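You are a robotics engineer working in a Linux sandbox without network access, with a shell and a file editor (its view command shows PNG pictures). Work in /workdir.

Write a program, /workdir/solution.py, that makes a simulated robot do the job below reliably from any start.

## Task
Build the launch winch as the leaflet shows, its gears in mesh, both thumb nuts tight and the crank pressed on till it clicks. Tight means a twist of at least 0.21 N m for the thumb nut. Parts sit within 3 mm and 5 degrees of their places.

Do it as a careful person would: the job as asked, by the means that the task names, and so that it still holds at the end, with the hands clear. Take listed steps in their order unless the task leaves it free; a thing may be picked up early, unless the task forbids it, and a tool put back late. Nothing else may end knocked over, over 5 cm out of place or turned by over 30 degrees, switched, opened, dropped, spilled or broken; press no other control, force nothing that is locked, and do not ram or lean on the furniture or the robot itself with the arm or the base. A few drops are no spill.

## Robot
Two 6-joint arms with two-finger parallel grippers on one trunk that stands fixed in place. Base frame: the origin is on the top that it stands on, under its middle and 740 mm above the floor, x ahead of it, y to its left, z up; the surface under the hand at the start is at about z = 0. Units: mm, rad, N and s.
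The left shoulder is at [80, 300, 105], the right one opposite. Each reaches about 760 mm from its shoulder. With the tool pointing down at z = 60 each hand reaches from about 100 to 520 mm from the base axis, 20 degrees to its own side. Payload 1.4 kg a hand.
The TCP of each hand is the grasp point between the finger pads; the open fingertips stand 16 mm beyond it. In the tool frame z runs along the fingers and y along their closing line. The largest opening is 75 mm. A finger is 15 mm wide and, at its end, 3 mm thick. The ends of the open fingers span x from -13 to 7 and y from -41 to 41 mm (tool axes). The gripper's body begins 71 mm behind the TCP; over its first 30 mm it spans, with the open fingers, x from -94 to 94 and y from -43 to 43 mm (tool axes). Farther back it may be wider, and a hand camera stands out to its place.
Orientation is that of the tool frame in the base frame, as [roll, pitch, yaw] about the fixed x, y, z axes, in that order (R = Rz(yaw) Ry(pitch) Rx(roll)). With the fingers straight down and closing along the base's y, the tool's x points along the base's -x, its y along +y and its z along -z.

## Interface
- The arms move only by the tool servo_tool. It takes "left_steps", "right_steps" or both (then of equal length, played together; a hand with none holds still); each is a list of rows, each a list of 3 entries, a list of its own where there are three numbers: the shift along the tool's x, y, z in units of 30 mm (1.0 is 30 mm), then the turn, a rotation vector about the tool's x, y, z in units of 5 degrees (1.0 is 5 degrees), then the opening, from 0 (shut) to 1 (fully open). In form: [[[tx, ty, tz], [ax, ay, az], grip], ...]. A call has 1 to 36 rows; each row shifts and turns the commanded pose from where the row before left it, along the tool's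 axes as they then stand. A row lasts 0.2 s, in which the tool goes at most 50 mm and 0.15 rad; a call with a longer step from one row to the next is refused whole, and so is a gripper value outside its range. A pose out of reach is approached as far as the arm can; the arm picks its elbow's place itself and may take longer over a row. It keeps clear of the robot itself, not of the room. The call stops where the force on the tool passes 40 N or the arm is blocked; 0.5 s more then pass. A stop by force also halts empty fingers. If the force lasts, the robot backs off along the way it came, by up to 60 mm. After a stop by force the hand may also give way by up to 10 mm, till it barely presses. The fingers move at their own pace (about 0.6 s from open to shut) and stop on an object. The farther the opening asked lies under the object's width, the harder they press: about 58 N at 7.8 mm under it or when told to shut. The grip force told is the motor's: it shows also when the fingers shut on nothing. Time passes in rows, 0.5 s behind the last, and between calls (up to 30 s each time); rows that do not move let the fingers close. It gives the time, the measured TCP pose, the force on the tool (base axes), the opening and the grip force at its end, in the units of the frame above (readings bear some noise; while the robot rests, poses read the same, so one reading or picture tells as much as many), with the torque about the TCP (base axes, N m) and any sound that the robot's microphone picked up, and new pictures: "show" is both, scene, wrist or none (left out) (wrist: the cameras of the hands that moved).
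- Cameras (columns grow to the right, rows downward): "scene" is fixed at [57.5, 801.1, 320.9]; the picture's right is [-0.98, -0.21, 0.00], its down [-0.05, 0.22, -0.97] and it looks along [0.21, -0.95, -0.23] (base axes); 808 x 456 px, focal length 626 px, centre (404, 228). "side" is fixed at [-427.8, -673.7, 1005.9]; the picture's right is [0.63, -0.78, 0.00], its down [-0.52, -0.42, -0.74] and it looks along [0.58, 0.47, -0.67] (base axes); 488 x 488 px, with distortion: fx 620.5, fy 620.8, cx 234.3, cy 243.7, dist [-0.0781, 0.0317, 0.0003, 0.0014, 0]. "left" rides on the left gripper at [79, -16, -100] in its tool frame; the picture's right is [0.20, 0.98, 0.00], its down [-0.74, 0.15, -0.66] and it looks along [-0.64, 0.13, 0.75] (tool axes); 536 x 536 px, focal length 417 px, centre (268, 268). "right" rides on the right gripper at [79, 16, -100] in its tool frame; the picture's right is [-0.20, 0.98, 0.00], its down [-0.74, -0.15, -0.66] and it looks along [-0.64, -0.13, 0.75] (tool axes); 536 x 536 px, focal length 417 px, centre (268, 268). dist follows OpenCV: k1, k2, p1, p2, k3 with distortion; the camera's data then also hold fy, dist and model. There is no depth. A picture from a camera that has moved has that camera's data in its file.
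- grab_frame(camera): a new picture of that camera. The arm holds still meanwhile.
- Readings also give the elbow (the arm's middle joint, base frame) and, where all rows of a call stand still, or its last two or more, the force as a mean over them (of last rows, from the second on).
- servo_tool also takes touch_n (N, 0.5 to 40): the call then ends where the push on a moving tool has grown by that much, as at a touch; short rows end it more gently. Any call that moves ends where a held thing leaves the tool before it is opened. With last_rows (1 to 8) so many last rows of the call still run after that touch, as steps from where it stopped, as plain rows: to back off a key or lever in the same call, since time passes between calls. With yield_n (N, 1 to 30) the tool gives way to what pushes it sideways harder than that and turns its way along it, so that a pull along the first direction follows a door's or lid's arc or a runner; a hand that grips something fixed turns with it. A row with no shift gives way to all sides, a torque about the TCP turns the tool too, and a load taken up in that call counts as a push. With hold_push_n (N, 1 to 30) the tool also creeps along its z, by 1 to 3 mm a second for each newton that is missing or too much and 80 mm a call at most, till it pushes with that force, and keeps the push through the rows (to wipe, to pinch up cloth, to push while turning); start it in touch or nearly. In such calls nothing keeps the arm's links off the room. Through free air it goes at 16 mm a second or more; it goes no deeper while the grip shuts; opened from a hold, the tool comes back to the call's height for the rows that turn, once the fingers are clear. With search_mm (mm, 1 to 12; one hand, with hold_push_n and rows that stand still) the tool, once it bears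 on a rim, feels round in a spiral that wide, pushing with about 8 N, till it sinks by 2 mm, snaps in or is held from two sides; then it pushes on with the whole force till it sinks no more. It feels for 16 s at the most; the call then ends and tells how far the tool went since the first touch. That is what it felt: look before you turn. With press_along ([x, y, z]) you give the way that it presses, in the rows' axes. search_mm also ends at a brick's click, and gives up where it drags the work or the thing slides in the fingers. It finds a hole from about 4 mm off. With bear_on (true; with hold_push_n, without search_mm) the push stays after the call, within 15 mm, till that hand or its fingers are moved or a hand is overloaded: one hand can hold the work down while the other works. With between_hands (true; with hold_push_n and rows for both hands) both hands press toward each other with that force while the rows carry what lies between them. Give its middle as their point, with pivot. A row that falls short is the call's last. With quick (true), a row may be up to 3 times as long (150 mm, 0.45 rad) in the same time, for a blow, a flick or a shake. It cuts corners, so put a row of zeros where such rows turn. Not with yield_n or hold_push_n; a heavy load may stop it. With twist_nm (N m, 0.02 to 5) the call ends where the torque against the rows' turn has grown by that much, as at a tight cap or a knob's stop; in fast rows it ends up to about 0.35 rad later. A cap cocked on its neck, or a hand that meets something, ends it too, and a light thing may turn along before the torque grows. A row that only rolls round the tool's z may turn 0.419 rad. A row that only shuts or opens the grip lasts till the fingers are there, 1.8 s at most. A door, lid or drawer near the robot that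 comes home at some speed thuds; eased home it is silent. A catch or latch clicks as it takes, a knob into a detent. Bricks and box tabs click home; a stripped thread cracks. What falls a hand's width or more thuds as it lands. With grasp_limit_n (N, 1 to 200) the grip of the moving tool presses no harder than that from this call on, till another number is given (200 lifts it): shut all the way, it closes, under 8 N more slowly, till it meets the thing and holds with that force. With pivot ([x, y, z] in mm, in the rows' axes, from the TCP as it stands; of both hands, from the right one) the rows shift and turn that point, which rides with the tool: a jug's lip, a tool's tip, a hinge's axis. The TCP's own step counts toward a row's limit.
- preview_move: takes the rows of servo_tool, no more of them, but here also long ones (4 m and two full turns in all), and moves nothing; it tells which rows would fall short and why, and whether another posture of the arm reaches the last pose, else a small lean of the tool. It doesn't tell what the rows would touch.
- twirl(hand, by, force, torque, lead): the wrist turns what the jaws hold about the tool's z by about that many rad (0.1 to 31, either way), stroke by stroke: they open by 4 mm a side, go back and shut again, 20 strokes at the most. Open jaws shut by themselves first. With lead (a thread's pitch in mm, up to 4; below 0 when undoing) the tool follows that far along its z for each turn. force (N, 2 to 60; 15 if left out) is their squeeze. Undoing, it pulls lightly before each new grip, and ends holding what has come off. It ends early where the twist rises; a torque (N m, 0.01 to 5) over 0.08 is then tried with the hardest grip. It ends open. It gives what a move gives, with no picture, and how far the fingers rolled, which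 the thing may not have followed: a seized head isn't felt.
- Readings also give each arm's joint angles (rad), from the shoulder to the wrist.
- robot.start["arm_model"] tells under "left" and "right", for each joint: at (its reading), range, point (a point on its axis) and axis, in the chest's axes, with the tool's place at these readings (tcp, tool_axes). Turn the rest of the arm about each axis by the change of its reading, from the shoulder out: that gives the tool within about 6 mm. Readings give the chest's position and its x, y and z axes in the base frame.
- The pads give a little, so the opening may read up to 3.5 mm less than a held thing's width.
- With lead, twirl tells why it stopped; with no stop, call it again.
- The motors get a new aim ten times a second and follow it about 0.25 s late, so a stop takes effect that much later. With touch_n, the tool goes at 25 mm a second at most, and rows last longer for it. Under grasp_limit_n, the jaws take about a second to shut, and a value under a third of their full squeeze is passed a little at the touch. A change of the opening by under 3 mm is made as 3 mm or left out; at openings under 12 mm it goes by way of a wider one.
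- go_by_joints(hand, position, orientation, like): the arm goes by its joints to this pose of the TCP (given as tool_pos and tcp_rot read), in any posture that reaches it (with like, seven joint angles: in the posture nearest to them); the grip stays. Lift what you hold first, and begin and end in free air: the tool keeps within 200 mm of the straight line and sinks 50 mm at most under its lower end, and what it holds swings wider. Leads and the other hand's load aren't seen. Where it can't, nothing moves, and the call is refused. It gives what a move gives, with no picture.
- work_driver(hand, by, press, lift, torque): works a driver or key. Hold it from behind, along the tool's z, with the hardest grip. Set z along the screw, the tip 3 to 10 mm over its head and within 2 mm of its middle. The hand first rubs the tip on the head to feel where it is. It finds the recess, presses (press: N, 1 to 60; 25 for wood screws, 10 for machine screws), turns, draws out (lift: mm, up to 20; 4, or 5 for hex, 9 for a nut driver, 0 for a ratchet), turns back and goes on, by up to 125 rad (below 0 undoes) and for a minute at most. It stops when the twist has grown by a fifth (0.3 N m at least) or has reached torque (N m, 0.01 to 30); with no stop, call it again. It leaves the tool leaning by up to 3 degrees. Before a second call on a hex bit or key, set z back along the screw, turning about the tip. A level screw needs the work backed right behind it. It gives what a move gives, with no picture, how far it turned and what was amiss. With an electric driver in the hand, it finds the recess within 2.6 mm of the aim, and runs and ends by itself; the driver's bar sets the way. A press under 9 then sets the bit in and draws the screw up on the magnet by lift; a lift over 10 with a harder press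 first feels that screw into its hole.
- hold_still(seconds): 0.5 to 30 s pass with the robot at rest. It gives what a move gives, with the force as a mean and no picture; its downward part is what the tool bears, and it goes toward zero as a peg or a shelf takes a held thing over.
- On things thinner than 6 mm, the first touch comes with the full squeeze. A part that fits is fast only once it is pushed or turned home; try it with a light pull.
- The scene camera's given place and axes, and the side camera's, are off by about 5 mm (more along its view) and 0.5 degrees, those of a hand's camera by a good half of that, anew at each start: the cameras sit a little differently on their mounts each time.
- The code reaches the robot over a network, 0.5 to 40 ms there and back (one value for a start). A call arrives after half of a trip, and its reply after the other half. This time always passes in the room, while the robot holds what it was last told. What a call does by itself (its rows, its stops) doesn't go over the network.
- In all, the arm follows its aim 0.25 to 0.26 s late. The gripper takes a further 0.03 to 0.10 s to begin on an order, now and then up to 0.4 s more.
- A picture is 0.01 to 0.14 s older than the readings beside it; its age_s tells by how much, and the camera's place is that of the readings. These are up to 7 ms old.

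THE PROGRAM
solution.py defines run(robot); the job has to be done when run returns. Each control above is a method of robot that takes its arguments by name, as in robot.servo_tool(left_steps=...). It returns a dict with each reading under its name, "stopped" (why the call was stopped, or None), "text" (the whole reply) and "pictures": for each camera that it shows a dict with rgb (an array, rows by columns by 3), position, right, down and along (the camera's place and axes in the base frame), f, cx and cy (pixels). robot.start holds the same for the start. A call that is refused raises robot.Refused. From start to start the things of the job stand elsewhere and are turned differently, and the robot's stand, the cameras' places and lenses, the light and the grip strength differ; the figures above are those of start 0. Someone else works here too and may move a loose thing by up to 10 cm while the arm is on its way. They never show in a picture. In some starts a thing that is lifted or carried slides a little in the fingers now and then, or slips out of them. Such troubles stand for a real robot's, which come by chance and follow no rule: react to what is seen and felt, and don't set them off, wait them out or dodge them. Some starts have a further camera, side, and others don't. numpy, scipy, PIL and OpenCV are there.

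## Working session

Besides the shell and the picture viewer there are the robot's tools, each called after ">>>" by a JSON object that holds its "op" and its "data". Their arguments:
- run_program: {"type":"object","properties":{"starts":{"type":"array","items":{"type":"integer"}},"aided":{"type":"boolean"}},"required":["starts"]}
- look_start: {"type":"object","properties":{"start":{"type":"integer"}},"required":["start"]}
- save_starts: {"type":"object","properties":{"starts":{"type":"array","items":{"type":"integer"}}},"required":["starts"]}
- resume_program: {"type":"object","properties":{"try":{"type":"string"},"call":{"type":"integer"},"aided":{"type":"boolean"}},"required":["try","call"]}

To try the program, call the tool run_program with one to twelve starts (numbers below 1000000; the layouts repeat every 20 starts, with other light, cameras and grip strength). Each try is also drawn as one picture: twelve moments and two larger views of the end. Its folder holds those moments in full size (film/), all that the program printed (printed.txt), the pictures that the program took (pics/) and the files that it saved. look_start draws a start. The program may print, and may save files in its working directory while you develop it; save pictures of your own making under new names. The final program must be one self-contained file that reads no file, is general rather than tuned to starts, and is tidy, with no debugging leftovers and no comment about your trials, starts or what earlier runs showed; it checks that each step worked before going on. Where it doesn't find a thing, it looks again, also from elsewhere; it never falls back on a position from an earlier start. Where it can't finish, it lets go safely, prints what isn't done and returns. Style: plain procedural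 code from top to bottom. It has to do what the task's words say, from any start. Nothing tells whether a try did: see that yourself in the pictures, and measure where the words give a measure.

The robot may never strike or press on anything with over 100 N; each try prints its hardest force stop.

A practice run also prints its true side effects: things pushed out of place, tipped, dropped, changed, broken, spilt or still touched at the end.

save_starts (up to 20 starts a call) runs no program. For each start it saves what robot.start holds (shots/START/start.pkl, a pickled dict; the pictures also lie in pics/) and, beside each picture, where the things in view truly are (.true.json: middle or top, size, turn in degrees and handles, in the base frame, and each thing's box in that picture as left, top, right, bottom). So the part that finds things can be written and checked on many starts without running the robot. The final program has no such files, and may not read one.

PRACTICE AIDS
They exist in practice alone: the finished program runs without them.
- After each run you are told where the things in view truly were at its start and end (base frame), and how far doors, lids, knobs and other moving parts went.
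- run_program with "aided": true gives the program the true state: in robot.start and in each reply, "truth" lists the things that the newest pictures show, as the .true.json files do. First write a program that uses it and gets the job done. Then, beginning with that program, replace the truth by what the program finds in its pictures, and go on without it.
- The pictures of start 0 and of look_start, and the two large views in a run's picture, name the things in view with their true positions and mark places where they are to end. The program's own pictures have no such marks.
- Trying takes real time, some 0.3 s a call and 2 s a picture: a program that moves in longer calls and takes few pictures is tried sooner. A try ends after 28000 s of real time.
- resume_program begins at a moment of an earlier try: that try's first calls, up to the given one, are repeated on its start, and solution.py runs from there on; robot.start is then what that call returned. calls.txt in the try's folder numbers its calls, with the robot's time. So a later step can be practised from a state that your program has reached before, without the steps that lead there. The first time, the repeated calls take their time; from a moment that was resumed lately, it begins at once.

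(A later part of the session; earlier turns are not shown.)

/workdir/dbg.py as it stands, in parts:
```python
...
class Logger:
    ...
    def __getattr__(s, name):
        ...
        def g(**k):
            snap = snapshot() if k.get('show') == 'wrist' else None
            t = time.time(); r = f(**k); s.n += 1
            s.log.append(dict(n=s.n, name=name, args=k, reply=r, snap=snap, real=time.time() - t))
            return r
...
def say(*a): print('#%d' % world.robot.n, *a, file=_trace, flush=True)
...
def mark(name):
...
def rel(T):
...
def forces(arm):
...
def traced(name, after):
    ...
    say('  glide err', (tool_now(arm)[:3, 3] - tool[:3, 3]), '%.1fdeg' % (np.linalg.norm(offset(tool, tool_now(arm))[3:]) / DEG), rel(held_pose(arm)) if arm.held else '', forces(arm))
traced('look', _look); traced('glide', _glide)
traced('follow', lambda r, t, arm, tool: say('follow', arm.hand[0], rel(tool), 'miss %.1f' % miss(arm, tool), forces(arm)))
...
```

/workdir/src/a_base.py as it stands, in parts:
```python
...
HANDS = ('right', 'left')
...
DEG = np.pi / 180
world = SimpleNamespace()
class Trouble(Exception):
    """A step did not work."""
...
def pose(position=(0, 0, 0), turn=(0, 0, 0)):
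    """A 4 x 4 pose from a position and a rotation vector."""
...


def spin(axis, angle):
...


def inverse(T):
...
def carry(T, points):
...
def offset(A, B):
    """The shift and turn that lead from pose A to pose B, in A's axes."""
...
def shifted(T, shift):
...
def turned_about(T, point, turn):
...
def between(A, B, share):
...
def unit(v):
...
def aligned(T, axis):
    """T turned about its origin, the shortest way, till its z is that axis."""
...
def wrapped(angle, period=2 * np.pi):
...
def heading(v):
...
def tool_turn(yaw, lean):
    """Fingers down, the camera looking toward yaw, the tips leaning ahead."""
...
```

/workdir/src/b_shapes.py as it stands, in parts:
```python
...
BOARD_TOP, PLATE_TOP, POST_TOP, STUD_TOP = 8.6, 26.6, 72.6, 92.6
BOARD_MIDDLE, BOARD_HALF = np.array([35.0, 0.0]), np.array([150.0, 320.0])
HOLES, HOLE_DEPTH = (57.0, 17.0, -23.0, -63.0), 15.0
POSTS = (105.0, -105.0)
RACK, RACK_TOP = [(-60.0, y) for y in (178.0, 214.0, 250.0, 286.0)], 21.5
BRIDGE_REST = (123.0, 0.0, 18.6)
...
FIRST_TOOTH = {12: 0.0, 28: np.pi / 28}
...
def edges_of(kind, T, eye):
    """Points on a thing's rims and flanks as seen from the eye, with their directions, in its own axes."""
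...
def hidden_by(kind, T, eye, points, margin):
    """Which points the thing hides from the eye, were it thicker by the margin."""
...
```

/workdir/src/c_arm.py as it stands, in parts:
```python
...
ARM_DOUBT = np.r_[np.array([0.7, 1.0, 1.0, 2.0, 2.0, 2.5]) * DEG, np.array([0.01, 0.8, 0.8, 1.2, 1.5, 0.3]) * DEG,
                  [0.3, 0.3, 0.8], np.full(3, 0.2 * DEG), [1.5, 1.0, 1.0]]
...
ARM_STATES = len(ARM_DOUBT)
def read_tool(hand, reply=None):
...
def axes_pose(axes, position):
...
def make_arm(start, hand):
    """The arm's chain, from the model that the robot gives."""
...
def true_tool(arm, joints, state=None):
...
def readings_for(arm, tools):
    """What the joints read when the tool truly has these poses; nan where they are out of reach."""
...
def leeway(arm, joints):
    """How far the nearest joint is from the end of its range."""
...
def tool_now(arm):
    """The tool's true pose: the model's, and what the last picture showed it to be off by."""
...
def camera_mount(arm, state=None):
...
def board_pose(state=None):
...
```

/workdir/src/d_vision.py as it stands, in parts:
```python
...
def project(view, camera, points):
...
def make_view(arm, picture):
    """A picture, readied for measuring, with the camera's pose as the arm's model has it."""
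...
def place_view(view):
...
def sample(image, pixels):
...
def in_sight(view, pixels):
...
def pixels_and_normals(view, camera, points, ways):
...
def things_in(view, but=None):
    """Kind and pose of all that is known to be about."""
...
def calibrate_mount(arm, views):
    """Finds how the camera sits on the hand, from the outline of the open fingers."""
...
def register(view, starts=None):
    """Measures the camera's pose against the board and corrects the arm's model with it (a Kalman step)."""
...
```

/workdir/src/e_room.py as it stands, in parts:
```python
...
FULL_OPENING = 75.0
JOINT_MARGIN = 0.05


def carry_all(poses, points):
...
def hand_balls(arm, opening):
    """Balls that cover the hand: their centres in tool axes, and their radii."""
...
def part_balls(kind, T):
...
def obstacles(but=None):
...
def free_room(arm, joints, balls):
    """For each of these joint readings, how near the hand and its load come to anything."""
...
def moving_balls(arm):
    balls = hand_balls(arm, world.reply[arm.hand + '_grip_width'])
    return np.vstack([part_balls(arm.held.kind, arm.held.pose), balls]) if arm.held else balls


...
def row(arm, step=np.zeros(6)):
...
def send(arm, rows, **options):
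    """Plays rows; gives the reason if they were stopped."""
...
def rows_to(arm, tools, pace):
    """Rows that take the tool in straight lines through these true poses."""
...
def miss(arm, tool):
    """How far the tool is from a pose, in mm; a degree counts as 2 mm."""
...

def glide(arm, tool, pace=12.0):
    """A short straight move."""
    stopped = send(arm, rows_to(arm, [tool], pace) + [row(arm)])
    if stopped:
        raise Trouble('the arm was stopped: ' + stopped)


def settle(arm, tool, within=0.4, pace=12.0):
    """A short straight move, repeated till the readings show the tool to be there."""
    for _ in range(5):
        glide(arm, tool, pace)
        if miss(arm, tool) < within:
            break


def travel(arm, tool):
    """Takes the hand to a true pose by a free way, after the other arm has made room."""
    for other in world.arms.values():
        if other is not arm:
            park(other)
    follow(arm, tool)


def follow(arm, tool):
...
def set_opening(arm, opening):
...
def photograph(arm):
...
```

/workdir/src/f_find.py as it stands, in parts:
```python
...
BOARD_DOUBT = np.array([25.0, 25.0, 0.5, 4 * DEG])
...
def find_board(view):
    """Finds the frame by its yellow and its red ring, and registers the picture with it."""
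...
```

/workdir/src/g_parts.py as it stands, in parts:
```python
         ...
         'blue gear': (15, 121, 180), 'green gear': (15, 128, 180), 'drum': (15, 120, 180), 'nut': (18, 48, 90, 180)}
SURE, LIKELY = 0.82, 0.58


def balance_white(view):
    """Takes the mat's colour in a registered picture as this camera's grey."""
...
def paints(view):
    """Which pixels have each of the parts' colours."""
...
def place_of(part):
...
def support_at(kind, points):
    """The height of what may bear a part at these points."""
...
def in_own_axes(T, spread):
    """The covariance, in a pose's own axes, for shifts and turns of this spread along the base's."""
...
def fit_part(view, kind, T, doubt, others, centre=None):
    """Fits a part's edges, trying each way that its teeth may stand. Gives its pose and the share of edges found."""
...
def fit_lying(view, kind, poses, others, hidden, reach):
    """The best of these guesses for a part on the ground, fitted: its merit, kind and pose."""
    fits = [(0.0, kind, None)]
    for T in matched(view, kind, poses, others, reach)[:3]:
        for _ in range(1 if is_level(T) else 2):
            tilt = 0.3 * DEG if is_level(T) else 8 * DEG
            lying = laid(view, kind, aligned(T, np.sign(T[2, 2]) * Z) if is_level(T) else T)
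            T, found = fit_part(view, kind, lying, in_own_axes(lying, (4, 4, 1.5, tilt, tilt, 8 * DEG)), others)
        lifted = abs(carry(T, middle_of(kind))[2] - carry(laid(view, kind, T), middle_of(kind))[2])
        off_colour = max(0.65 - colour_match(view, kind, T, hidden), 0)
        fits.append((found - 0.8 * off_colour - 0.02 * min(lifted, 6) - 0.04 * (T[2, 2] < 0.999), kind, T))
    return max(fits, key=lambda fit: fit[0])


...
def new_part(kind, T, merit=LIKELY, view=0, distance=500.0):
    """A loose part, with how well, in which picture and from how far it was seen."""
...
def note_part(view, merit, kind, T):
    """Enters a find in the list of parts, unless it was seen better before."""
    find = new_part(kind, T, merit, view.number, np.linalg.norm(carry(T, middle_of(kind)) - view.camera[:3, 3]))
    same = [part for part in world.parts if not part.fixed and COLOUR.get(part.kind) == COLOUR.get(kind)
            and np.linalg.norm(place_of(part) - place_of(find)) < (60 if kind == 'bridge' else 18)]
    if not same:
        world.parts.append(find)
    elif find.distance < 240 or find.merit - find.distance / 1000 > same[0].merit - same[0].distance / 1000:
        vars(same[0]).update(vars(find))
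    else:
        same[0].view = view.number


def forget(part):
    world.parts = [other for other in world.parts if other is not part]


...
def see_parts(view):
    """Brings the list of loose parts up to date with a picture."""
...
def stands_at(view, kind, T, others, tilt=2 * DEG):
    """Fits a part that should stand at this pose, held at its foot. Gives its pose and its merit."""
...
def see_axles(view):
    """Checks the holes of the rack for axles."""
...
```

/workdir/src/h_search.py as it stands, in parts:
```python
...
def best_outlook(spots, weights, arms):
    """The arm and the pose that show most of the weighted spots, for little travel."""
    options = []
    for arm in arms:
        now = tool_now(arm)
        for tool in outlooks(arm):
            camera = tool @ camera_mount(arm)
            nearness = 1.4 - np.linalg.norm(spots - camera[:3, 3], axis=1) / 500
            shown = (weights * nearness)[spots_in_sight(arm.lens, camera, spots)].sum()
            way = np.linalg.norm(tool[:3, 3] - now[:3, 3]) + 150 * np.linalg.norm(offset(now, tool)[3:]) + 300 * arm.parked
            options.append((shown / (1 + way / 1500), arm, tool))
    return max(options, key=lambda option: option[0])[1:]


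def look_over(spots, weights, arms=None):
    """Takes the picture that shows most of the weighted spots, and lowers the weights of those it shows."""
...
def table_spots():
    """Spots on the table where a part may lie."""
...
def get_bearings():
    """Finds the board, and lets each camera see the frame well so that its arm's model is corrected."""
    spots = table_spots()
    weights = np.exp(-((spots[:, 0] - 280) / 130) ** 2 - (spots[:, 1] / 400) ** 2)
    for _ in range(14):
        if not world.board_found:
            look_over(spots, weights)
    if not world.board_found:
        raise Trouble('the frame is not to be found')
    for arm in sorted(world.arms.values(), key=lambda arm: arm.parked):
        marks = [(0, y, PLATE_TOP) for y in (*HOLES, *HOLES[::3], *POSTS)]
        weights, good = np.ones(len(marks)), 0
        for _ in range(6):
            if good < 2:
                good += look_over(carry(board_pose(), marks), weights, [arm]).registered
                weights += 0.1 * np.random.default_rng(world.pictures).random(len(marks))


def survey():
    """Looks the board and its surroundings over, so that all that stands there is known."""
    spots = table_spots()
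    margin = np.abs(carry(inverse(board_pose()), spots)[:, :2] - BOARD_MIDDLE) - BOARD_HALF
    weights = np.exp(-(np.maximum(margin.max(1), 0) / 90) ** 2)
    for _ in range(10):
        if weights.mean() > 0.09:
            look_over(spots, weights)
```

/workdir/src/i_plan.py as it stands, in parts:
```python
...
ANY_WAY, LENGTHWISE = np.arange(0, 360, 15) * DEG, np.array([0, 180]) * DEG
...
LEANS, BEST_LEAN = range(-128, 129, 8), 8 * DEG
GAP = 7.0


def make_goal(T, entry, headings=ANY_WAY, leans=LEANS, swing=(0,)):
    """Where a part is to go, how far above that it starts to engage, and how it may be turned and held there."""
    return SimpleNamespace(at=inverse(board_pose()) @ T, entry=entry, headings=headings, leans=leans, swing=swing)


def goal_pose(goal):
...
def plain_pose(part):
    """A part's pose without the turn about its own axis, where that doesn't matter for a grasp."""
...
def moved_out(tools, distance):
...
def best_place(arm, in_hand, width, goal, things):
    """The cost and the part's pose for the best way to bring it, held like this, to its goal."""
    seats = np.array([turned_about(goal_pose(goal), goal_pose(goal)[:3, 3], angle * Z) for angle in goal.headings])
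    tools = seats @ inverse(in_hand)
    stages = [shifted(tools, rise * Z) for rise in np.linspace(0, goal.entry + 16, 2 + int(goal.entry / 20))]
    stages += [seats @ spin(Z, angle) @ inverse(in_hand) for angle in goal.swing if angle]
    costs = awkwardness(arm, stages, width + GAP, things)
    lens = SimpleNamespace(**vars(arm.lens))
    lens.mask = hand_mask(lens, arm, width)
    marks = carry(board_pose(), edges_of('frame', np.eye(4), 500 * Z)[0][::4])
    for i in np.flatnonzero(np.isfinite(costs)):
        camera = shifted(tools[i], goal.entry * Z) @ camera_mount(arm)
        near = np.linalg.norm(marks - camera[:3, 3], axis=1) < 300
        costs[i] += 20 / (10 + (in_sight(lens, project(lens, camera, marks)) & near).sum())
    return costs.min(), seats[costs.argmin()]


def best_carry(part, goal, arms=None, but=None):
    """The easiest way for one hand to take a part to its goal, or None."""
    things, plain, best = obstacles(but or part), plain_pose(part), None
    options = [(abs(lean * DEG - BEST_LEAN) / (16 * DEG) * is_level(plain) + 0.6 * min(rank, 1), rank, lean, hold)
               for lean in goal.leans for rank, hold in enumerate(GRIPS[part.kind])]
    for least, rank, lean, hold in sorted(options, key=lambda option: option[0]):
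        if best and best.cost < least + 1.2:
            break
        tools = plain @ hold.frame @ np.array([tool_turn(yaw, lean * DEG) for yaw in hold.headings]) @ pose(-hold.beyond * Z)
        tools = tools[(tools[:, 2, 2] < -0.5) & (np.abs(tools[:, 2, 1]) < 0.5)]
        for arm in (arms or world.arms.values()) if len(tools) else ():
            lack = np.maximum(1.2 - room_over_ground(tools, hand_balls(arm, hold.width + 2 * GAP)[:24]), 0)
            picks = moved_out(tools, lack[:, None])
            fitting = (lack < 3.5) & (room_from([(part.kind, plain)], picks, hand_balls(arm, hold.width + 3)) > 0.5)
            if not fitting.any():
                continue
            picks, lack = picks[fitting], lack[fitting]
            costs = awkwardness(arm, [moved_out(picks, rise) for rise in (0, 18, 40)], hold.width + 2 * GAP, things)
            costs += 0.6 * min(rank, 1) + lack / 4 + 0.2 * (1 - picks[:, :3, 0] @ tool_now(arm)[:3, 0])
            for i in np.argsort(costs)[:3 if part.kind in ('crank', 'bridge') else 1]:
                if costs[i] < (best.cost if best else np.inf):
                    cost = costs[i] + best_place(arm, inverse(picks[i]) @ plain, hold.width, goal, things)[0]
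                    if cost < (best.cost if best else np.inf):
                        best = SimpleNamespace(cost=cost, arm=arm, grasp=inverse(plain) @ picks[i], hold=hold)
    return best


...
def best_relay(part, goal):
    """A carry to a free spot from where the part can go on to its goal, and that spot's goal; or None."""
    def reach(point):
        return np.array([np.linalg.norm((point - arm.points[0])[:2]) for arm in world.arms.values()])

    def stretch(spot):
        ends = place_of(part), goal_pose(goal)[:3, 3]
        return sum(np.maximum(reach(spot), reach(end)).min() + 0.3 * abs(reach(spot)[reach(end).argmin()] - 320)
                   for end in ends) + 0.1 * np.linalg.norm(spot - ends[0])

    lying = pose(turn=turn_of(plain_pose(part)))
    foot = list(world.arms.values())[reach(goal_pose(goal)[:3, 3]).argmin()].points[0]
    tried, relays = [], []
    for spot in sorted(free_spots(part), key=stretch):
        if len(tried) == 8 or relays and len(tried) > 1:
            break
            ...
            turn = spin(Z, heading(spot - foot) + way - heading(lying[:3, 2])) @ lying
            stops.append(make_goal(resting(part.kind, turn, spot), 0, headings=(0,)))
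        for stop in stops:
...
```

View /workdir/start0/pics/000_side.png

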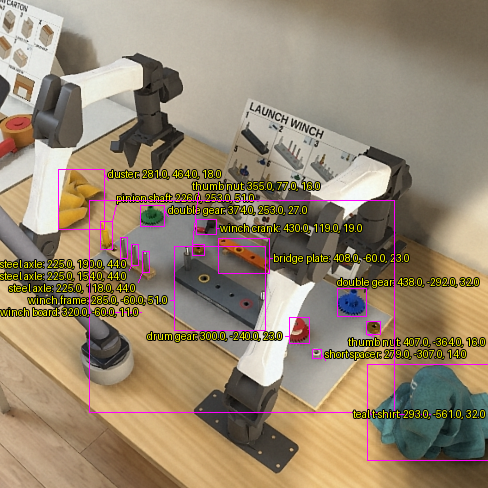

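```bash
cd /workdir; python3 - <<'P'
import re
def sub(f,a,b,n=1):
    s=open(f).read(); assert a in s,(f,a); open(f,'w').write(s.replace(a,b,n))
sub('src/b_shapes.py',"(57.0, 17.0, -23.0, -63.0), 15.0","(57.0, 17.0, -23.0, -63.0), 14.0")
# guarded moves
sub('src/e_room.py','''def glide(arm, tool, pace=12.0):
    """A short straight move."""
    stopped = send(arm, rows_to(arm, [tool], pace) + [row(arm)])
    if stopped:
        raise Trouble('the arm was stopped: ' + stopped)


def settle(arm, tool, within=0.4, pace=12.0):
    """A short straight move, repeated till the readings show the tool to be there."""
    for _ in range(5):
        glide(arm, tool, pace)
        if miss(arm, tool) < within:
            break
''','''def glide(arm, tool, pace=12.0):
    """A short straight move."""
    stopped = send(arm, rows_to(arm, [tool], pace) + [row(arm)])
    if stopped:
        raise Trouble('the arm was stopped: ' + stopped)


def feel(arm, tool, pace, push):
    """A slow straight move that ends where it meets this much push; tells whether it did."""
    stopped = send(arm, rows_to(arm, [tool], pace) + [row(arm)], touch_n=push)
    if arm.held and not holding(arm):
        raise Trouble(f'the {arm.held.kind} has left the fingers')
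    return bool(stopped)


def rise(arm, by, pace=12.0):
    glide(arm, shifted(tool_now(arm), by * Z), pace)


def holding(arm):
    """Whether the fingers are still as far apart as the part is wide."""
    return -4.5 < world.reply[arm.hand + '_grip_width'] - arm.held.hold.width < 2.5
''')
sub('src/e_room.py','''    balls = hand_balls(arm, world.reply[arm.hand + '_grip_width'])
    return np.vstack([part_balls(arm.held.kind, arm.held.pose), balls]) if arm.held else balls
''','''    """Balls that cover the hand and its load, also were that to slide down somewhat."""
    balls = hand_balls(arm, world.reply[arm.hand + '_grip_width'])
    if not arm.held:
        return balls
    slid = shifted(arm.held.pose, -SLIDE * tool_now(arm)[2, :3])
    return np.vstack([part_balls(arm.held.kind, slid), part_balls(arm.held.kind, arm.held.pose), balls])
''')
sub('src/e_room.py',"JOINT_MARGIN = 0.05\n","JOINT_MARGIN = 0.05\nSLIDE = 12.0\n")
sub('src/i_plan.py','''def make_goal(T, entry, headings=ANY_WAY, leans=LEANS, swing=(0,)):
    """Where a part is to go, how far above that it starts to engage, and how it may be turned and held there."""
    return SimpleNamespace(at=inverse(board_pose()) @ T, entry=entry, headings=headings, leans=leans, swing=swing)
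''','''def make_goal(T, entry, headings=ANY_WAY, leans=LEANS, swing=(0,), period=0.0):
    """Where a part is to go, how far above that it starts to engage, and how it may be turned and held there.

    If its turn about its own axis matters, period tells after what angle it fits again.
    """
    return SimpleNamespace(at=inverse(board_pose()) @ T, entry=entry, headings=headings, leans=leans, swing=swing,
                           period=period)
''')
sub('src/i_plan.py',"for rise in np.linspace(0, goal.entry + 16, 2 + int(goal.entry / 20))]","for up in np.linspace(0, goal.entry + HOVER, 3 + int(goal.entry / 20))]")
sub('src/i_plan.py',"stages = [shifted(tools, rise * Z)","stages = [shifted(tools, up * Z)")
sub('src/i_plan.py',"[moved_out(picks, rise) for rise in (0, 18, 40)]","[moved_out(picks, up) for up in (0, 18, 40)]")
sub('src/i_plan.py',"GAP = 7.0\n","GAP, HOVER = 7.0, 24.0\n")
sub('src/i_plan.py','''            costs += 0.6 * min(rank, 1) + lack / 4 + 0.2 * (1 - picks[:, :3, 0] @ tool_now(arm)[:3, 0])
''','''            alike = picks[:, :3, 0] @ tool_now(arm)[:3, 0]
            costs += 0.6 * min(rank, 1) + lack / 4 + 0.2 * (1 - alike) - 0.7 * (alike > np.cos(6 * DEG))
''')
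sub('src/i_plan.py',"if best and best.cost < least + 1.2:","if best and best.cost < least + 0.9:")
sub('src/i_plan.py',"0, headings=(0,)))","0, headings=(0,), period=2 * np.pi))")
sub('src/g_parts.py',"in_own_axes(lying, (4, 4, 1.5, tilt, tilt, 8 * DEG))","in_own_axes(lying, (4, 4, height, tilt, tilt, 8 * DEG))")
sub('src/g_parts.py',"    fits = [(0.0, kind, None)]\n","    fits, height = [(0.0, kind, None)], 1.5 if view.registered else 3.5\n")
P
cat > src/j_hands.py <<'P'
# ---------------------------------------------------------------- taking hold

def centred(in_hand, hold):
    """The axes of the held spot once the fingers have shut on it, and the part's pose in the hand then."""
    T = in_hand @ hold.frame
    T = aligned(T, unit(T[:3, 2] * [1, 0, 1]))
    T[1, 3] = 0
    spot = axes_pose([np.cross(Y, T[:3, 2]), Y, T[:3, 2]], T[:3, 3])
    if hold.flat:
        T = spot @ spin(Z, np.pi * (T[1, 1] < 0))
    return spot, T @ inverse(hold.frame)


def doubt_about(spot, T, spread):
    """The covariance, in a pose's own axes, for shifts and turns of this spread in another spot's axes."""
    M = inverse(T) @ spot
    A = np.kron(np.eye(2), M[:3, :3])
    A[:3, 3:] = np.cross(M[:3, 3], M[:3, :3].T).T
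    return A @ np.diag(np.square(spread)) @ A.T


def slides_seen(view, kind, in_hand, spot):
    """Poses that a part may have slid to between the fingers, and whose edges show better than this one's."""
    mount = camera_mount(view.arm)
    points, ways = edges_of(kind, in_hand, mount[:3, 3])
    shown = ~hidden_by(kind, in_hand, mount[:3, 3], carry(in_hand, points), -0.15)
    points, ways = (each[shown][::1 + shown.sum() // 130] for each in (points, ways))
    shifts = np.array([(x, 0, z) for x in np.arange(-7, 8) * 1.2 for z in np.arange(-6, 23) * 1.2]) @ (spot[:3, :3] * [1, 1, -1]).T
    trials = []
    for angle in range(-30, 31, 2):
        T = spot @ spin(Y, angle * DEG) @ inverse(spot) @ in_hand
        normals = 1.5 * pixels_and_normals(view, inverse(T) @ mount, points, ways)[1]
        pixels = project(view, mount, carry(T, points) + shifts[:, None])
        seen = in_sight(view, pixels)
        step = np.linalg.norm(sample(view.tones, pixels + normals) - sample(view.tones, pixels - normals), axis=2)
        scores = (np.minimum(step, 1.0) * seen).sum(1) / (seen.sum(1) + 10)
        trials.append((scores.max(), shifted(T, shifts[scores.argmax()])))
        if angle == 0:
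            unmoved = scores[np.linalg.norm(shifts, axis=1) < 2].max()
    return [T for score, T in sorted(trials, key=lambda trial: -trial[0])[:3] if score > 1.02 * unmoved]


def measure_held(view):
    """Fits the held part in the picture, also where it has slid in the fingers."""
    held = view.arm.held
    tool, others = view.camera @ inverse(camera_mount(view.arm)), things_in(view, but=held)
    yaw = 0.4 if held.hold.flat else 5

    def fit(start, centre, slide, turn):
        spot, centre = centred(centre, held.hold)
        doubt = doubt_about(spot, centre, (slide, 0.3, slide, 0.4 * DEG, turn * DEG, yaw * DEG))
        T, found = fit_part(view, held.kind, tool @ start, doubt, others, tool @ centre)
        return found, inverse(tool) @ T

    held.found, T = fit(held.pose, held.taken, 1.0, 1.5)
    starts = slides_seen(view, held.kind, T, centred(T, held.hold)[0])
    found, slid = max([fit(start, start, 3.0, 4.0) for start in starts] + [(0, T)], key=lambda each: each[0])
    if found > max(held.found + 0.05, 0.55):
        held.found, held.taken, T = found, slid, slid
    if held.found > 0.45:
        held.pose = T


def look(arm, about=True):
    """Takes a picture and brings what is known of the arm, its load and (if asked) the loose parts up to date."""
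    view = photograph(arm)
    if arm.held:
        measure_held(view)
    view.registered = world.board_found and register(view) > 0 or arm.grey is None and find_board(view)
    if view.registered:
        arm.slip = view.camera @ inverse(true_tool(arm, view.joints) @ camera_mount(arm))
        balance_white(view)
    view.camera = tool_now(arm) @ camera_mount(arm)
    if arm.grey is not None:
        view.paints = paints(view)
        if about:
            see_parts(view)
            see_axles(view)
    return view


def held_pose(arm):
    return tool_now(arm) @ arm.held.pose


def seen_again(view, part):
    """The part as a close picture shows it. If the frame is out of sight, its height corrects the arm's."""
    seen = [other for other in loose_parts(part.kind) if other.view == view.number
            and np.linalg.norm(place_of(other) - place_of(part)) < 130]
    if not any(other is part for other in seen):
        world.missed = place_of(part)
        if part.view != view.number:
            forget(part)
    if not seen:
        raise Trouble(f'the {part.kind} is not where it was')
    part = min(seen, key=lambda other: np.linalg.norm(place_of(other) - place_of(part)))
    points = part_balls(part.kind, part.pose)[:, :3]
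    gap = (points[:, 2] - support_at(part.kind, points)).min() - 0.4
    if not view.registered and abs(gap) < 7:
        view.arm.slip, part.pose = shifted(view.arm.slip, -gap * Z), shifted(part.pose, -gap * Z)
    return part


def pick_up(part, goal, plan):
    """Takes a part by the planned grasp, after a close look, and lifts it clear."""
    arm, kind = plan.arm, part.kind
    for _ in range(4):
        arm.grip = (plan.hold.width + 2 * GAP + 16) / FULL_OPENING
        travel(arm, moved_out(plain_pose(part) @ plan.grasp, 40))
        part = seen_again(look(arm), part)
        plan = best_carry(part, goal, [arm]) if part.kind == kind else None
        if plan is None:
            raise Trouble(f'the {kind} cannot be taken as it lies')
        tool = plain_pose(part) @ plan.grasp
        if miss(arm, moved_out(tool, 40)) < 20:
            break
    else:
        raise Trouble(f'the {kind} does not hold still')
    arm.grip = (plan.hold.width + 2 * GAP) / FULL_OPENING
    glide(arm, moved_out(tool, 28))
    for out in (12, 4, 0, 0):
        if miss(arm, tool) > 1.0 and feel(arm, moved_out(tool, out), 4, 9):
            rise(arm, 2)
            if miss(arm, tool) > 6:
                raise Trouble(f'the fingers met something over the {kind}')
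            break
    in_hand = centred(inverse(tool_now(arm)) @ part.pose, plan.hold)[1]
    arm.held = SimpleNamespace(kind=kind, pose=in_hand, taken=in_hand, hold=plan.hold, found=0.0)
    forget(part)
    set_opening(arm, 0)
    if holding(arm):
        look(arm, about=False)
        glide(arm, moved_out(tool_now(arm), 18), 6)
        glide(arm, moved_out(tool_now(arm), 22))
    if not holding(arm):
        raise Trouble(f'the {kind} is not in the fingers')


def let_go(arm, up):
    """Opens the fingers and lifts the hand clear; the part is taken to be where it was held."""
    part = new_part(arm.held.kind, held_pose(arm))
    set_opening(arm, arm.held.hold.width + GAP)
    arm.held = None
    world.parts.append(part)
    glide(arm, moved_out(tool_now(arm), up), 8)
    return part
P
cat > src/k_fit.py <<'P'
# ---------------------------------------------------------------- fitting a part

def tool_over(arm, goal, height, aside=(0, 0)):
    """The tool's pose, near its present one, that has the held part this high over its place."""
    seat = goal_pose(goal)
    T = aligned(held_pose(arm), seat[:3, 2])
    if goal.period:
        T = T @ spin(Z, wrapped(offset(T, seat)[5], goal.period))
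    T[:3, 3] = seat[:3, 3] + (*aside, height)
    return T @ inverse(arm.held.pose)


def height_over(arm, goal):
    return held_pose(arm)[2, 3] - goal_pose(goal)[2, 3]


def off_line(arm, goal, aside=(0, 0)):
    """How far the held part's foot is from being in line with its place, in mm; turns count as well."""
    gap = offset(held_pose(arm), tool_over(arm, goal, height_over(arm, goal), aside) @ arm.held.pose)
    lever = 90 if arm.held.kind == 'bridge' else 35
    return max(np.linalg.norm(gap[:3]), lever * np.linalg.norm(gap[3:]))


def bring(arm, goal):
    """Carries the held part to high over its place; again if it has slid in the fingers meanwhile."""
    for _ in range(4):
        taken = arm.held.taken
        cost, seat = best_place(arm, arm.held.pose, arm.held.hold.width, goal, obstacles())
        if not np.isfinite(cost):
            raise Trouble(f'the {arm.held.kind} cannot be set down as it is held')
        travel(arm, shifted(seat, (goal.entry + HOVER) * Z) @ inverse(arm.held.pose))
        look(arm, about=False)
        if not holding(arm):
            raise Trouble(f'the {arm.held.kind} has left the fingers')
        if arm.held.taken is taken or miss(arm, tool_over(arm, goal, goal.entry + HOVER)) < 10:
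            return


def line_up(arm, goal, aside):
    """Comes down in steps to just over where the part engages, correcting by a picture at each."""
    for gap, within in ((14, 0), (8, 0), (4.5, 0.7), (3.5, 0.8), (3, 0.9), (2.5, 1.0), (2.5, 1.2), (2.5, 0)):
        if gap > height_over(arm, goal) - goal.entry + 2 and gap > 5:
            continue
        target = tool_over(arm, goal, goal.entry + gap, aside)
        if gap < 5:
            target = between(tool_over_here(arm, goal, goal.entry + gap), target, 0.75)
        if feel(arm, target, 4, 8):
            rise(arm, 8)
        look(arm, about=False)
        if off_line(arm, goal, aside) < within:
            break


def tool_over_here(arm, goal, height):
    return shifted(tool_now(arm), (height - height_over(arm, goal)) * Z)


def lower(arm, goal, height, pace, push):
    """Lowers the held part straight down to this height over its place; tells whether it met something first."""
    return feel(arm, tool_over_here(arm, goal, height), pace, push)


def engage(arm, goal):
    """Gets the held part into its hole or onto its shaft, trying a little aside if it stays on the rim."""
    for aside in [(0, 0), (0, 0), (1.2, 0), (-0.6, 1.1), (-0.6, -1.1), (0, 0)]:
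        line_up(arm, goal, aside)
        if not lower(arm, goal, goal.entry - 6, 1.5, 7) or height_over(arm, goal) < goal.entry - 3.5:
            return
        rise(arm, 11, 6)
        look(arm, about=False)
    raise Trouble(f'the {arm.held.kind} does not go in')


def wiggle(arm, angle):
    """Turns the held part to and fro about its own axis."""
    part, tool = held_pose(arm), tool_now(arm)
    turns = [turned_about(tool, part[:3, 3], part[:3, 2] * angle * share) for share in (0.5, 1, 0.5, 0, -0.5, -1, -0.5, 0)]
    send(arm, rows_to(arm, turns, 1.0), twist_nm=0.8)


def slide_home(arm, goal):
    """Lowers an engaged part till it sits, working it to and fro where it sticks."""
    for attempt in range(7):
        if height_over(arm, goal) > 13:
            lower(arm, goal, 11, 4, 12)
        lower(arm, goal, -3, 1.5, 7)
        look(arm, about=False)
        if height_over(arm, goal) < 1.8:
            rise(arm, 1.5)
            return
        rise(arm, 2)
        wiggle(arm, (1 if arm.held.kind == 'bridge' else 7) * DEG)
    raise Trouble(f'the {arm.held.kind} does not go home')


def put_down(arm, goal):
    """Sets the held part down on a free spot."""
    bring(arm, goal)
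    feel(arm, tool_over(arm, goal, 8), 4, 8)
    lower(arm, goal, -6, 1.5, 5)
    rise(arm, 1)
    return let_go(arm, 40)
P
cat > src/m_job.py <<'P'
# ---------------------------------------------------------------- the job

SHAFT_FOOT = PLATE_TOP - HOLE_DEPTH
AXLE_TOP, PINION_TOP = SHAFT_FOOT + 70, SHAFT_FOOT + 84


def make_step(kind, y, seat, mouth, driver=None):
    """A part, its place along the frame, its foot's height when it sits and when it engages, and what it meshes with."""
    return SimpleNamespace(kind=kind, y=y, seat=seat, mouth=mouth, driver=driver)


STEPS = [*[make_step('axle', y, SHAFT_FOOT, PLATE_TOP) for y in HOLES[1:]],
         make_step('pinion', HOLES[0], SHAFT_FOOT, PLATE_TOP),
         make_step('short spacer', HOLES[2], PLATE_TOP, AXLE_TOP),
         make_step('tall spacer', HOLES[3], PLATE_TOP, AXLE_TOP),
         make_step('blue gear', HOLES[1], PLATE_TOP, AXLE_TOP, 'pinion'),
         make_step('green gear', HOLES[2], PLATE_TOP + 9, AXLE_TOP, 'blue gear'),
         make_step('drum', HOLES[3], PLATE_TOP + 18, AXLE_TOP, 'green gear'),
         make_step('bridge', 0, POST_TOP, PINION_TOP),
         *[make_step('nut', y, POST_TOP + 8, STUD_TOP) for y in POSTS],
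         make_step('crank', HOLES[0], 83, PINION_TOP)]


def goal_of(step):
    goal = make_goal(board_pose() @ pose((0, step.y, step.seat)), step.mouth - step.seat)
    if step.driver:
        driver = next(part for part in world.parts if part.fixed and part.kind == step.driver)
        phase = wrapped(heading((inverse(board_pose()) @ driver.pose)[:3, 0]) + FIRST_TOOTH[12] + np.pi / 2, 2 * np.pi / 12)
        goal.at = goal.at @ spin(Z, np.pi / 2 - phase * 12 / 28 - FIRST_TOOTH[28] - np.pi / 28)
        goal.period = 2 * np.pi / 28
    elif step.kind == 'bridge':
        goal.headings, goal.period = (0,), 2 * np.pi
    elif step.kind == 'nut':
        goal.leans, goal.swing = (0,), np.array([-50, 50]) * DEG
    return goal


def fetch(kind, goal):
    """Takes a part of this kind so that it can go to its goal, by way of a free spot if need be. Gives the arm."""
    for _ in range(4):
        part = locate(kind, goal_pose(goal)[:3, 3])
        plan = best_carry(part, goal)
        if plan:
            pick_up(part, goal, plan)
            return plan.arm
        if part.distance > 240:
            inspect(part)
            continue
        relay = best_relay(part, goal)
        if not relay:
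            raise Trouble(f'the {kind} cannot be taken as it lies')
        plan, stop = relay
        pick_up(part, stop, plan)
        put_down(plan.arm, stop)
        look(plan.arm)
    raise Trouble(f'the {kind} cannot be brought within reach')


def install(step):
    goal = goal_of(step)
    arm = next((arm for arm in world.arms.values() if arm.held), None) or fetch(step.kind, goal)
    bring(arm, goal)
    engage(arm, goal)
    slide_home(arm, goal)
    part = let_go(arm, 30 + goal.entry / 2)
    part.fixed = True
    view = look(arm, about=False)
    T = aligned(part.pose, Z)
    T[:3, 3] = goal_pose(goal)[:3, 3]
    part.pose, part.merit = stands_at(view, step.kind, T, things_in(view, but=part))


def recover():
    """After a mishap: notes a part that was lost, and lifts the hands clear."""
    for arm in world.arms.values():
        if arm.held and not holding(arm):
            world.missed, arm.held = held_pose(arm)[:3, 3], None
            set_opening(arm, 30)
        if tool_now(arm)[2, 3] < 130:
            send(arm, rows_to(arm, [shifted(tool_now(arm), 30 * Z)], 8))


def begin(robot):
    """Sets up what is known of the arms and their cameras."""
    start = robot.start
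    world.robot, world.reply, world.parts, world.pictures = robot, start, [], 0
    world.board_found, world.missed, world.chance = False, None, np.random.default_rng(0)
    world.state = np.zeros(2 * ARM_STATES + 4)
    world.doubt = np.diag(np.r_[ARM_DOUBT, ARM_DOUBT, BOARD_DOUBT] ** 2)
    world.arms = {hand: make_arm(start, hand) for hand in HANDS}
    world.farthest = max(read_tool(hand)[0, 3] for hand in HANDS) + 40
    for arm in world.arms.values():
        view = make_view(arm, start['pictures'][arm.hand])
        calibrate_mount(arm, [view])
        place_view(view)
        arm.lens = SimpleNamespace(size=view.size, focal=view.focal, centre=view.centre, mask=view.mask)
P
python3 - <<'P'
def sub(f,a,b,n=1):
    s=open(f).read(); assert a in s,(f,a); open(f,'w').write(s.replace(a,b,n))
f='/workdir/src/h_search.py'
sub(f,"options.append((shown / (1 + way / 1500), arm, tool))","options.append((shown / (1 + way / 1500) * world.chance.uniform(0.85, 1), arm, tool))")
sub(f,"weights += 0.1 * np.random.default_rng(world.pictures).random(len(marks))","weights += 0.1 * world.chance.random(len(marks))")
sub(f,'''def survey():
    """Looks the board and its surroundings over, so that all that stands there is known."""
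    spots = table_spots()
    margin = np.abs(carry(inverse(board_pose()), spots)[:, :2] - BOARD_MIDDLE) - BOARD_HALF
    weights = np.exp(-(np.maximum(margin.max(1), 0) / 90) ** 2)
    for _ in range(10):
        if weights.mean() > 0.09:
            look_over(spots, weights)''','''def likely_spots():
    """The spots on the table, weighted by how near to the board they are."""
    spots = table_spots()
    margin = np.abs(carry(inverse(board_pose()), spots)[:, :2] - BOARD_MIDDLE) - BOARD_HALF
    return spots, np.exp(-(np.maximum(margin.max(1), 0) / 90) ** 2)


def survey():
    """Looks the board and its surroundings over, so that all that stands there is known."""
    spots, weights = likely_spots()
    for _ in range(10):
        if weights.mean() > 0.09:
            look_over(spots, weights)


def look_closely(point):
    """Takes a picture of a point from near by."""
    options = []
    for arm in world.arms.values():
        tools = np.array([pose(point + up * Z) @ tool_turn(yaw, lean * DEG) @ pose(aside * X) for yaw in ANY_WAY
                          for lean, up, aside in ((4, 60, 25), (4, 90, 45), (20, 70, 30), (32, 80, 40), (-10, 90, 50))])
        joints = readings_for(arm, tools)
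        fitting = leeway(arm, joints) > JOINT_MARGIN
        for tool, room in zip(tools[fitting], free_room(arm, joints[fitting], hand_balls(arm, FULL_OPENING)) if fitting.any() else ()):
            eye = (tool @ camera_mount(arm))[:3, 3]
            hidden = any(hidden_by(kind, T, eye, point[None], 3.0)[0] for kind, T in obstacles() if np.linalg.norm(T[:3, 3] - point) > 30)
            if room > 18:
                cost = np.linalg.norm(eye - point) / 100 + hidden + 0.3 * arm.parked + world.chance.uniform(0, 0.5)
                options.append((cost + 0.2 * np.linalg.norm(offset(tool_now(arm), tool)[3:]), arm, tool))
    if not options:
        raise Trouble('the place is out of reach')
    _, arm, tool = min(options, key=lambda option: option[0])
    arm.grip = 1.0
    travel(arm, tool)
    return look(arm)


def inspect(part):
    """Looks closely at a part that was seen from afar, and forgets it if it isn't there."""
    distance, part.distance = part.distance, NEAR
    if look_closely(place_of(part)).number != part.view:
        forget(part)
    part.distance = min(part.distance, NEAR)


def locate(kind, toward):
    """A loose part of this kind, the nearer to this point the better; looks about for one if none is known."""
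    spots, weights = likely_spots()
    if world.missed is not None:
        weights += 8 * np.exp(-(np.linalg.norm((spots - world.missed)[:, :2], axis=1) / 100) ** 2)
    if kind == 'axle':
        weights += 8 * (np.linalg.norm(spots - carry(board_pose(), (*RACK[1], 0)), axis=1) < 60)
    for _ in range(22):
        if loose_parts(kind):
            return max(loose_parts(kind), key=lambda part: part.merit - part.distance / 1500
                       - np.linalg.norm(place_of(part) - toward) / 1000)
        twins = [part for part in world.parts if not part.fixed and part.distance > NEAR and 'spacer' in part.kind]
        if twins and 'spacer' in kind:
            inspect(twins[0])
        else:
            look_over(spots, weights)
    raise Trouble(f'no {kind} is to be found')''')
sub(f,"    distance, part.distance = part.distance, NEAR\n    if look","    if look")
sub(f,"""        raise Trouble('the frame is not to be found')
""","""        raise Trouble('the frame is not to be found')
    if not loose_parts('bridge'):
        world.parts.append(new_part('bridge', board_pose() @ pose(BRIDGE_REST)))
""")
f='/workdir/src/g_parts.py'
sub(f,"SURE, LIKELY = 0.82, 0.58\n","SURE, LIKELY = 0.82, 0.58\nNEAR = 240.0\n")
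sub(f,"find.distance < 240","find.distance < NEAR")
sub(f,"def forget(part):","def loose_parts(kind):\n    return [part for part in world.parts if part.kind == kind and not part.fixed]\n\n\ndef forget(part):")
sub('/workdir/src/m_job.py',"part.distance > 240","part.distance > NEAR")
f='/workdir/dbg.py'
sub(f,"traced('look', _look); traced('glide', _glide)","""def _feel(r, t, arm, tool, pace, push):
    say('  feel', pace, push, 'TOUCH(%s)' % world.reply['stopped'][:60] if r else '', 'err', (tool_now(arm)[:3, 3] - tool[:3, 3]), '%.1fdeg' % (np.linalg.norm(offset(tool, tool_now(arm))[3:]) / DEG), rel(held_pose(arm)) if arm.held else '', forces(arm))
traced('look', _look); traced('glide', _glide); traced('feel', _feel)
for _n in ('wiggle',): traced(_n, lambda r, t, arm, *a, _n=_n: say(' ', _n, world.reply['stopped'], rel(held_pose(arm)), forces(arm)))
for _n in ('pick_up', 'bring', 'engage', 'slide_home', 'put_down'): traced(_n, lambda r, t, *a, _n=_n: mark(_n))
traced('best_relay', lambda r, t, *a: say('relay', r and (r[0].arm.hand, rel(goal_pose(r[1]))), '%.1fs' % t))""")
sub(f,"            s.log.append(","            if 'heard' in r.get('text', ''): say('   HEARD', r['text'][r['text'].index('heard'):][:60].replace('\\n', ' '))\n            s.log.append(")
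P
cat > x3.py <<'P'
LAST = 10
def job():
    if not hasattr(world, 'done'):
        get_bearings(); survey(); world.done = 0; mark('survey')
        for p in world.parts: say(p.kind, round(p.merit, 2), rel(p.pose))
    for step in STEPS[world.done:LAST]:
        for attempt in range(3):
            say('=== STEP', step.kind, step.y, attempt)
            try:
                install(step); break
            except Trouble as e:
                say('TROUBLE', e); print('trouble', step.kind, str(e)[:60]); recover(); mark('recovered')
        else: return
        p = world.parts[-1]; say('STANDS', p.kind, '%.2f' % p.merit, rel(p.pose))
        world.done += 1; mark('done')
P
./build.sh x3.py && OMP_NUM_THREADS=1 timeout 100 python3 mock.py 0; tail -5 /tmp/trace.txt trace.txt
```

```text
1987 solution.py
py", line 1965, in run
    job()
    ~~~^^
  File "solution.py", line 1975, in job
    get_bearings(); survey(); world.done = 0; mark('survey')
    ~~~~~~~~~~~~^^
  File "solution.py", line 1315, in get_bearings
    raise Trouble('the frame is not to be found')
Trouble: the frame is not to be found

real 12 calls 32 clock 69tail: option used in invalid context -- 5
```

>>> {"op": "run_program", "data": {"starts": [0,1,12], "aided": true}}

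```text
start 0: the program ran to its end; ended at 256 s after 124 calls; force stops 0; side effects: wi axle1 is still touched; picture: runs/009_start0/film.png
truly, at the start (base frame, mm): steel axle middle [225.0, 190.0, 44.0], turned -90.0 degrees; steel axle middle [225.0, 154.0, 44.0], turned -90.0 degrees; steel axle middle [225.0, 118.0, 44.0], turned -90.0 degrees; pinion shaft middle [226.0, 253.0, 51.0], turned 113.0 degrees; short spacer middle [279.0, -307.0, 14.0], turned 7.0 degrees; double gear middle [438.0, -292.0, 32.0], turned -101.0 degrees; double gear middle [374.0, 253.0, 27.0], turned 85.0 degrees; drum gear middle [300.0, -240.0, 23.0], turned -80.0 degrees; bridge plate middle [408.0, -60.0, 23.0], turned -90.0 degrees; thumb nut middle [355.0, 77.0, 16.0], turned 159.0 degrees; thumb nut middle [407.0, -364.0, 16.0], turned -155.0 degrees; winch crank middle [430.0, 119.0, 19.0], turned -155.0 degrees; duster middle [281.0, 464.0, 18.0], its own corners [[375.0, 516.0, 5.0], [372.0, 429.0, 10.0], [190.0, 457.0, 1.0], [243.0, 550.0, 1.0]], 25% lying open; winch frame middle [285.0, -60.0, 51.0], turned -90.0 degrees; winch board middle [320.0, -60.0, 11.0], turned -90.0 degrees; teal t-shirt middle [293.0, -561.0, 32.0], its own corners (two of the hem, then the upper outer ends) [[214.0, -565.0, 1.0], [286.0, -557.0, 1.0], [342.0, -659.0, 1.0], [238.0, -484.0, 1.0]], the middle of its top edge [377.0, -583.0, 5.0], 21% lying open
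truly, at the end (base frame, mm): steel axle middle [229.0, 188.0, 113.0], turned -90.0 degrees; steel axle middle [285.0, -83.0, 48.0], turned -75.0 degrees; steel axle middle [285.0, -43.0, 48.0], turned -75.0 degrees; pinion shaft middle [226.0, 253.0, 51.0], turned 113.0 degrees; short spacer middle [279.0, -307.0, 14.0], turned 7.0 degrees; tall spacer middle [236.0, -255.0, 18.0], turned -154.0 degrees; double gear middle [438.0, -292.0, 32.0], turned -101.0 degrees; double gear middle [374.0, 253.0, 27.0], turned 84.0 degrees; drum gear middle [300.0, -240.0, 23.0], turned -80.0 degrees; bridge plate middle [408.0, -60.0, 23.0], turned -90.0 degrees; thumb nut middle [355.0, 77.0, 16.0], turned 159.0 degrees; thumb nut middle [407.0, -364.0, 16.0], turned -155.0 degrees; winch crank middle [430.0, 119.0, 19.0], turned -155.0 degrees; teal t-shirt middle [293.0, -561.0, 32.0], its own corners (two of the hem, then the upper outer ends) [[214.0, -565.0, 1.0], [286.0, -557.0, 1.0], [342.0, -659.0, 1.0], [238.0, -484.0, 1.0]], the middle of its top edge [377.0, -583.0, 5.0], 21% lying open; winch frame middle [285.0, -60.0, 51.0], turned -90.0 degrees; winch board middle [320.0, -60.0, 11.0], turned -90.0 degrees
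trouble axle the axle cannot be set down as it is held
trouble axle the axle cannot be set down as it is held
trouble axle the axle cannot be set down as it is held
real 320 calls 124 clock 256

start 1: the program ran to its end; ended at 608 s after 371 calls; force stops 0; side effects: none; picture: runs/009_start1/film.png
truly, at the start (base frame, mm): steel axle middle [225.0, 90.0, 44.0], turned -90.0 degrees; steel axle middle [225.0, 54.0, 44.0], turned -90.0 degrees; steel axle middle [225.0, 18.0, 44.0], turned -90.0 degrees; pinion shaft middle [28.0, 131.0, 42.0], turned -120.0 degrees; short spacer middle [237.0, -361.0, 14.0], turned 6.0 degrees; tall spacer middle [268.0, -433.0, 18.0], turned -146.0 degrees; double gear middle [364.0, -457.0, 32.0], turned 40.0 degrees; double gear middle [319.0, 134.0, 27.0], turned 111.0 degrees; drum gear middle [379.0, -331.0, 23.0], turned 89.0 degrees; bridge plate middle [408.0, -160.0, 23.0], turned -90.0 degrees; thumb nut middle [263.0, 9.0, 16.0], turned 137.0 degrees; thumb nut middle [230.0, -446.0, 16.0], turned -90.0 degrees; winch crank middle [463.0, -18.0, 19.0], turned 121.0 degrees; duster middle [281.0, 364.0, 18.0], its own corners [[375.0, 416.0, 5.0], [372.0, 329.0, 10.0], [190.0, 357.0, 1.0], [243.0, 450.0, 1.0]], 25% lying open; winch board middle [320.0, -160.0, 11.0], turned -90.0 degrees; winch frame middle [285.0, -160.0, 51.0], turned -90.0 degrees
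truly, at the end (base frame, mm): steel axle middle [285.0, -223.0, 48.0], turned -89.0 degrees; steel axle middle [285.0, -143.0, 48.0], turned -74.0 degrees; steel axle middle [285.0, -183.0, 48.0], turned -118.0 degrees; pinion shaft middle [285.0, -103.0, 55.0], turned -121.0 degrees; short spacer middle [285.0, -183.0, 32.0], turned -160.0 degrees; tall spacer middle [285.0, -223.0, 36.0], turned -102.0 degrees; double gear middle [285.0, -143.0, 50.0], turned -1.0 degrees; double gear middle [285.0, -183.0, 54.0], turned 103.0 degrees; drum gear middle [285.0, -223.0, 59.0], turned 122.0 degrees; bridge plate middle [285.0, -161.0, 77.0], turned -90.0 degrees; thumb nut middle [263.0, 9.0, 16.0], turned 137.0 degrees; thumb nut middle [230.0, -446.0, 16.0], turned -90.0 degrees; winch crank middle [463.0, -18.0, 19.0], turned 121.0 degrees; winch frame middle [285.0, -160.0, 51.0], turned -90.0 degrees; winch board middle [320.0, -160.0, 11.0], turned -90.0 degrees; duster middle [281.0, 364.0, 18.0], its own corners [[375.0, 416.0, 5.0], [372.0, 329.0, 10.0], [190.0, 357.0, 1.0], [243.0, 450.0, 1.0]], 25% lying open
trouble short spacer the short spacer is not where it was
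trouble green gear the arm was stopped: stopped in row 6 (right hand): the held
real 806 calls 371 clock 608

start 12: the program ran to its end; ended at 589 s after 376 calls; force stops 0; side effects: none; picture: runs/009_start12/film.png
truly, at the start (base frame, mm): steel axle middle [225.0, 190.0, 44.0], turned -90.0 degrees; steel axle middle [225.0, 154.0, 44.0], turned -90.0 degrees; steel axle middle [225.0, 118.0, 44.0], turned -90.0 degrees; pinion shaft middle [128.0, 190.0, 42.0], turned 40.0 degrees; short spacer middle [229.0, -258.0, 14.0], turned 85.0 degrees; tall spacer middle [241.0, -220.0, 18.0], turned 161.0 degrees; double gear middle [456.0, -372.0, 32.0], turned -77.0 degrees; double gear middle [320.0, 214.0, 27.0], turned 56.0 degrees; drum gear middle [300.0, -240.0, 23.0], turned -80.0 degrees; bridge plate middle [408.0, -60.0, 23.0], turned -90.0 degrees; thumb nut middle [452.0, -5.0, 16.0], turned -180.0 degrees; thumb nut middle [292.0, -351.0, 16.0], turned 127.0 degrees; winch crank middle [370.0, 97.0, 19.0], turned -34.0 degrees; duster middle [281.0, 464.0, 18.0], its own corners [[375.0, 516.0, 5.0], [372.0, 429.0, 10.0], [190.0, 457.0, 1.0], [243.0, 550.0, 1.0]], 25% lying open; winch frame middle [285.0, -60.0, 51.0], turned -90.0 degrees; winch board middle [320.0, -60.0, 11.0], turned -90.0 degrees
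truly, at the end (base frame, mm): steel axle middle [285.0, -123.0, 48.0], turned -62.0 degrees; steel axle middle [285.0, -83.0, 48.0], turned -106.0 degrees; steel axle middle [285.0, -43.0, 48.0], turned -77.0 degrees; pinion shaft middle [285.0, -3.0, 55.0], turned 60.0 degrees; short spacer middle [285.0, -83.0, 32.0], turned -121.0 degrees; tall spacer middle [285.0, -123.0, 36.0], turned 131.0 degrees; double gear middle [285.0, -43.0, 50.0], turned -90.0 degrees; double gear middle [285.0, -83.0, 54.0], turned -25.0 degrees; drum gear middle [285.0, -123.0, 59.0], turned 36.0 degrees; bridge plate middle [285.0, -59.0, 77.0], turned -90.0 degrees; thumb nut middle [452.0, -5.0, 16.0], turned 180.0 degrees; thumb nut middle [292.0, -351.0, 16.0], turned 127.0 degrees; winch crank middle [370.0, 97.0, 19.0], turned -34.0 degrees; winch frame middle [285.0, -60.0, 51.0], turned -90.0 degrees; winch board middle [320.0, -60.0, 11.0], turned -90.0 degrees; duster middle [281.0, 464.0, 18.0], its own corners [[375.0, 516.0, 5.0], [372.0, 429.0, 10.0], [190.0, 457.0, 1.0], [243.0, 550.0, 1.0]], 25% lying open
real 805 calls 376 clock 589
```

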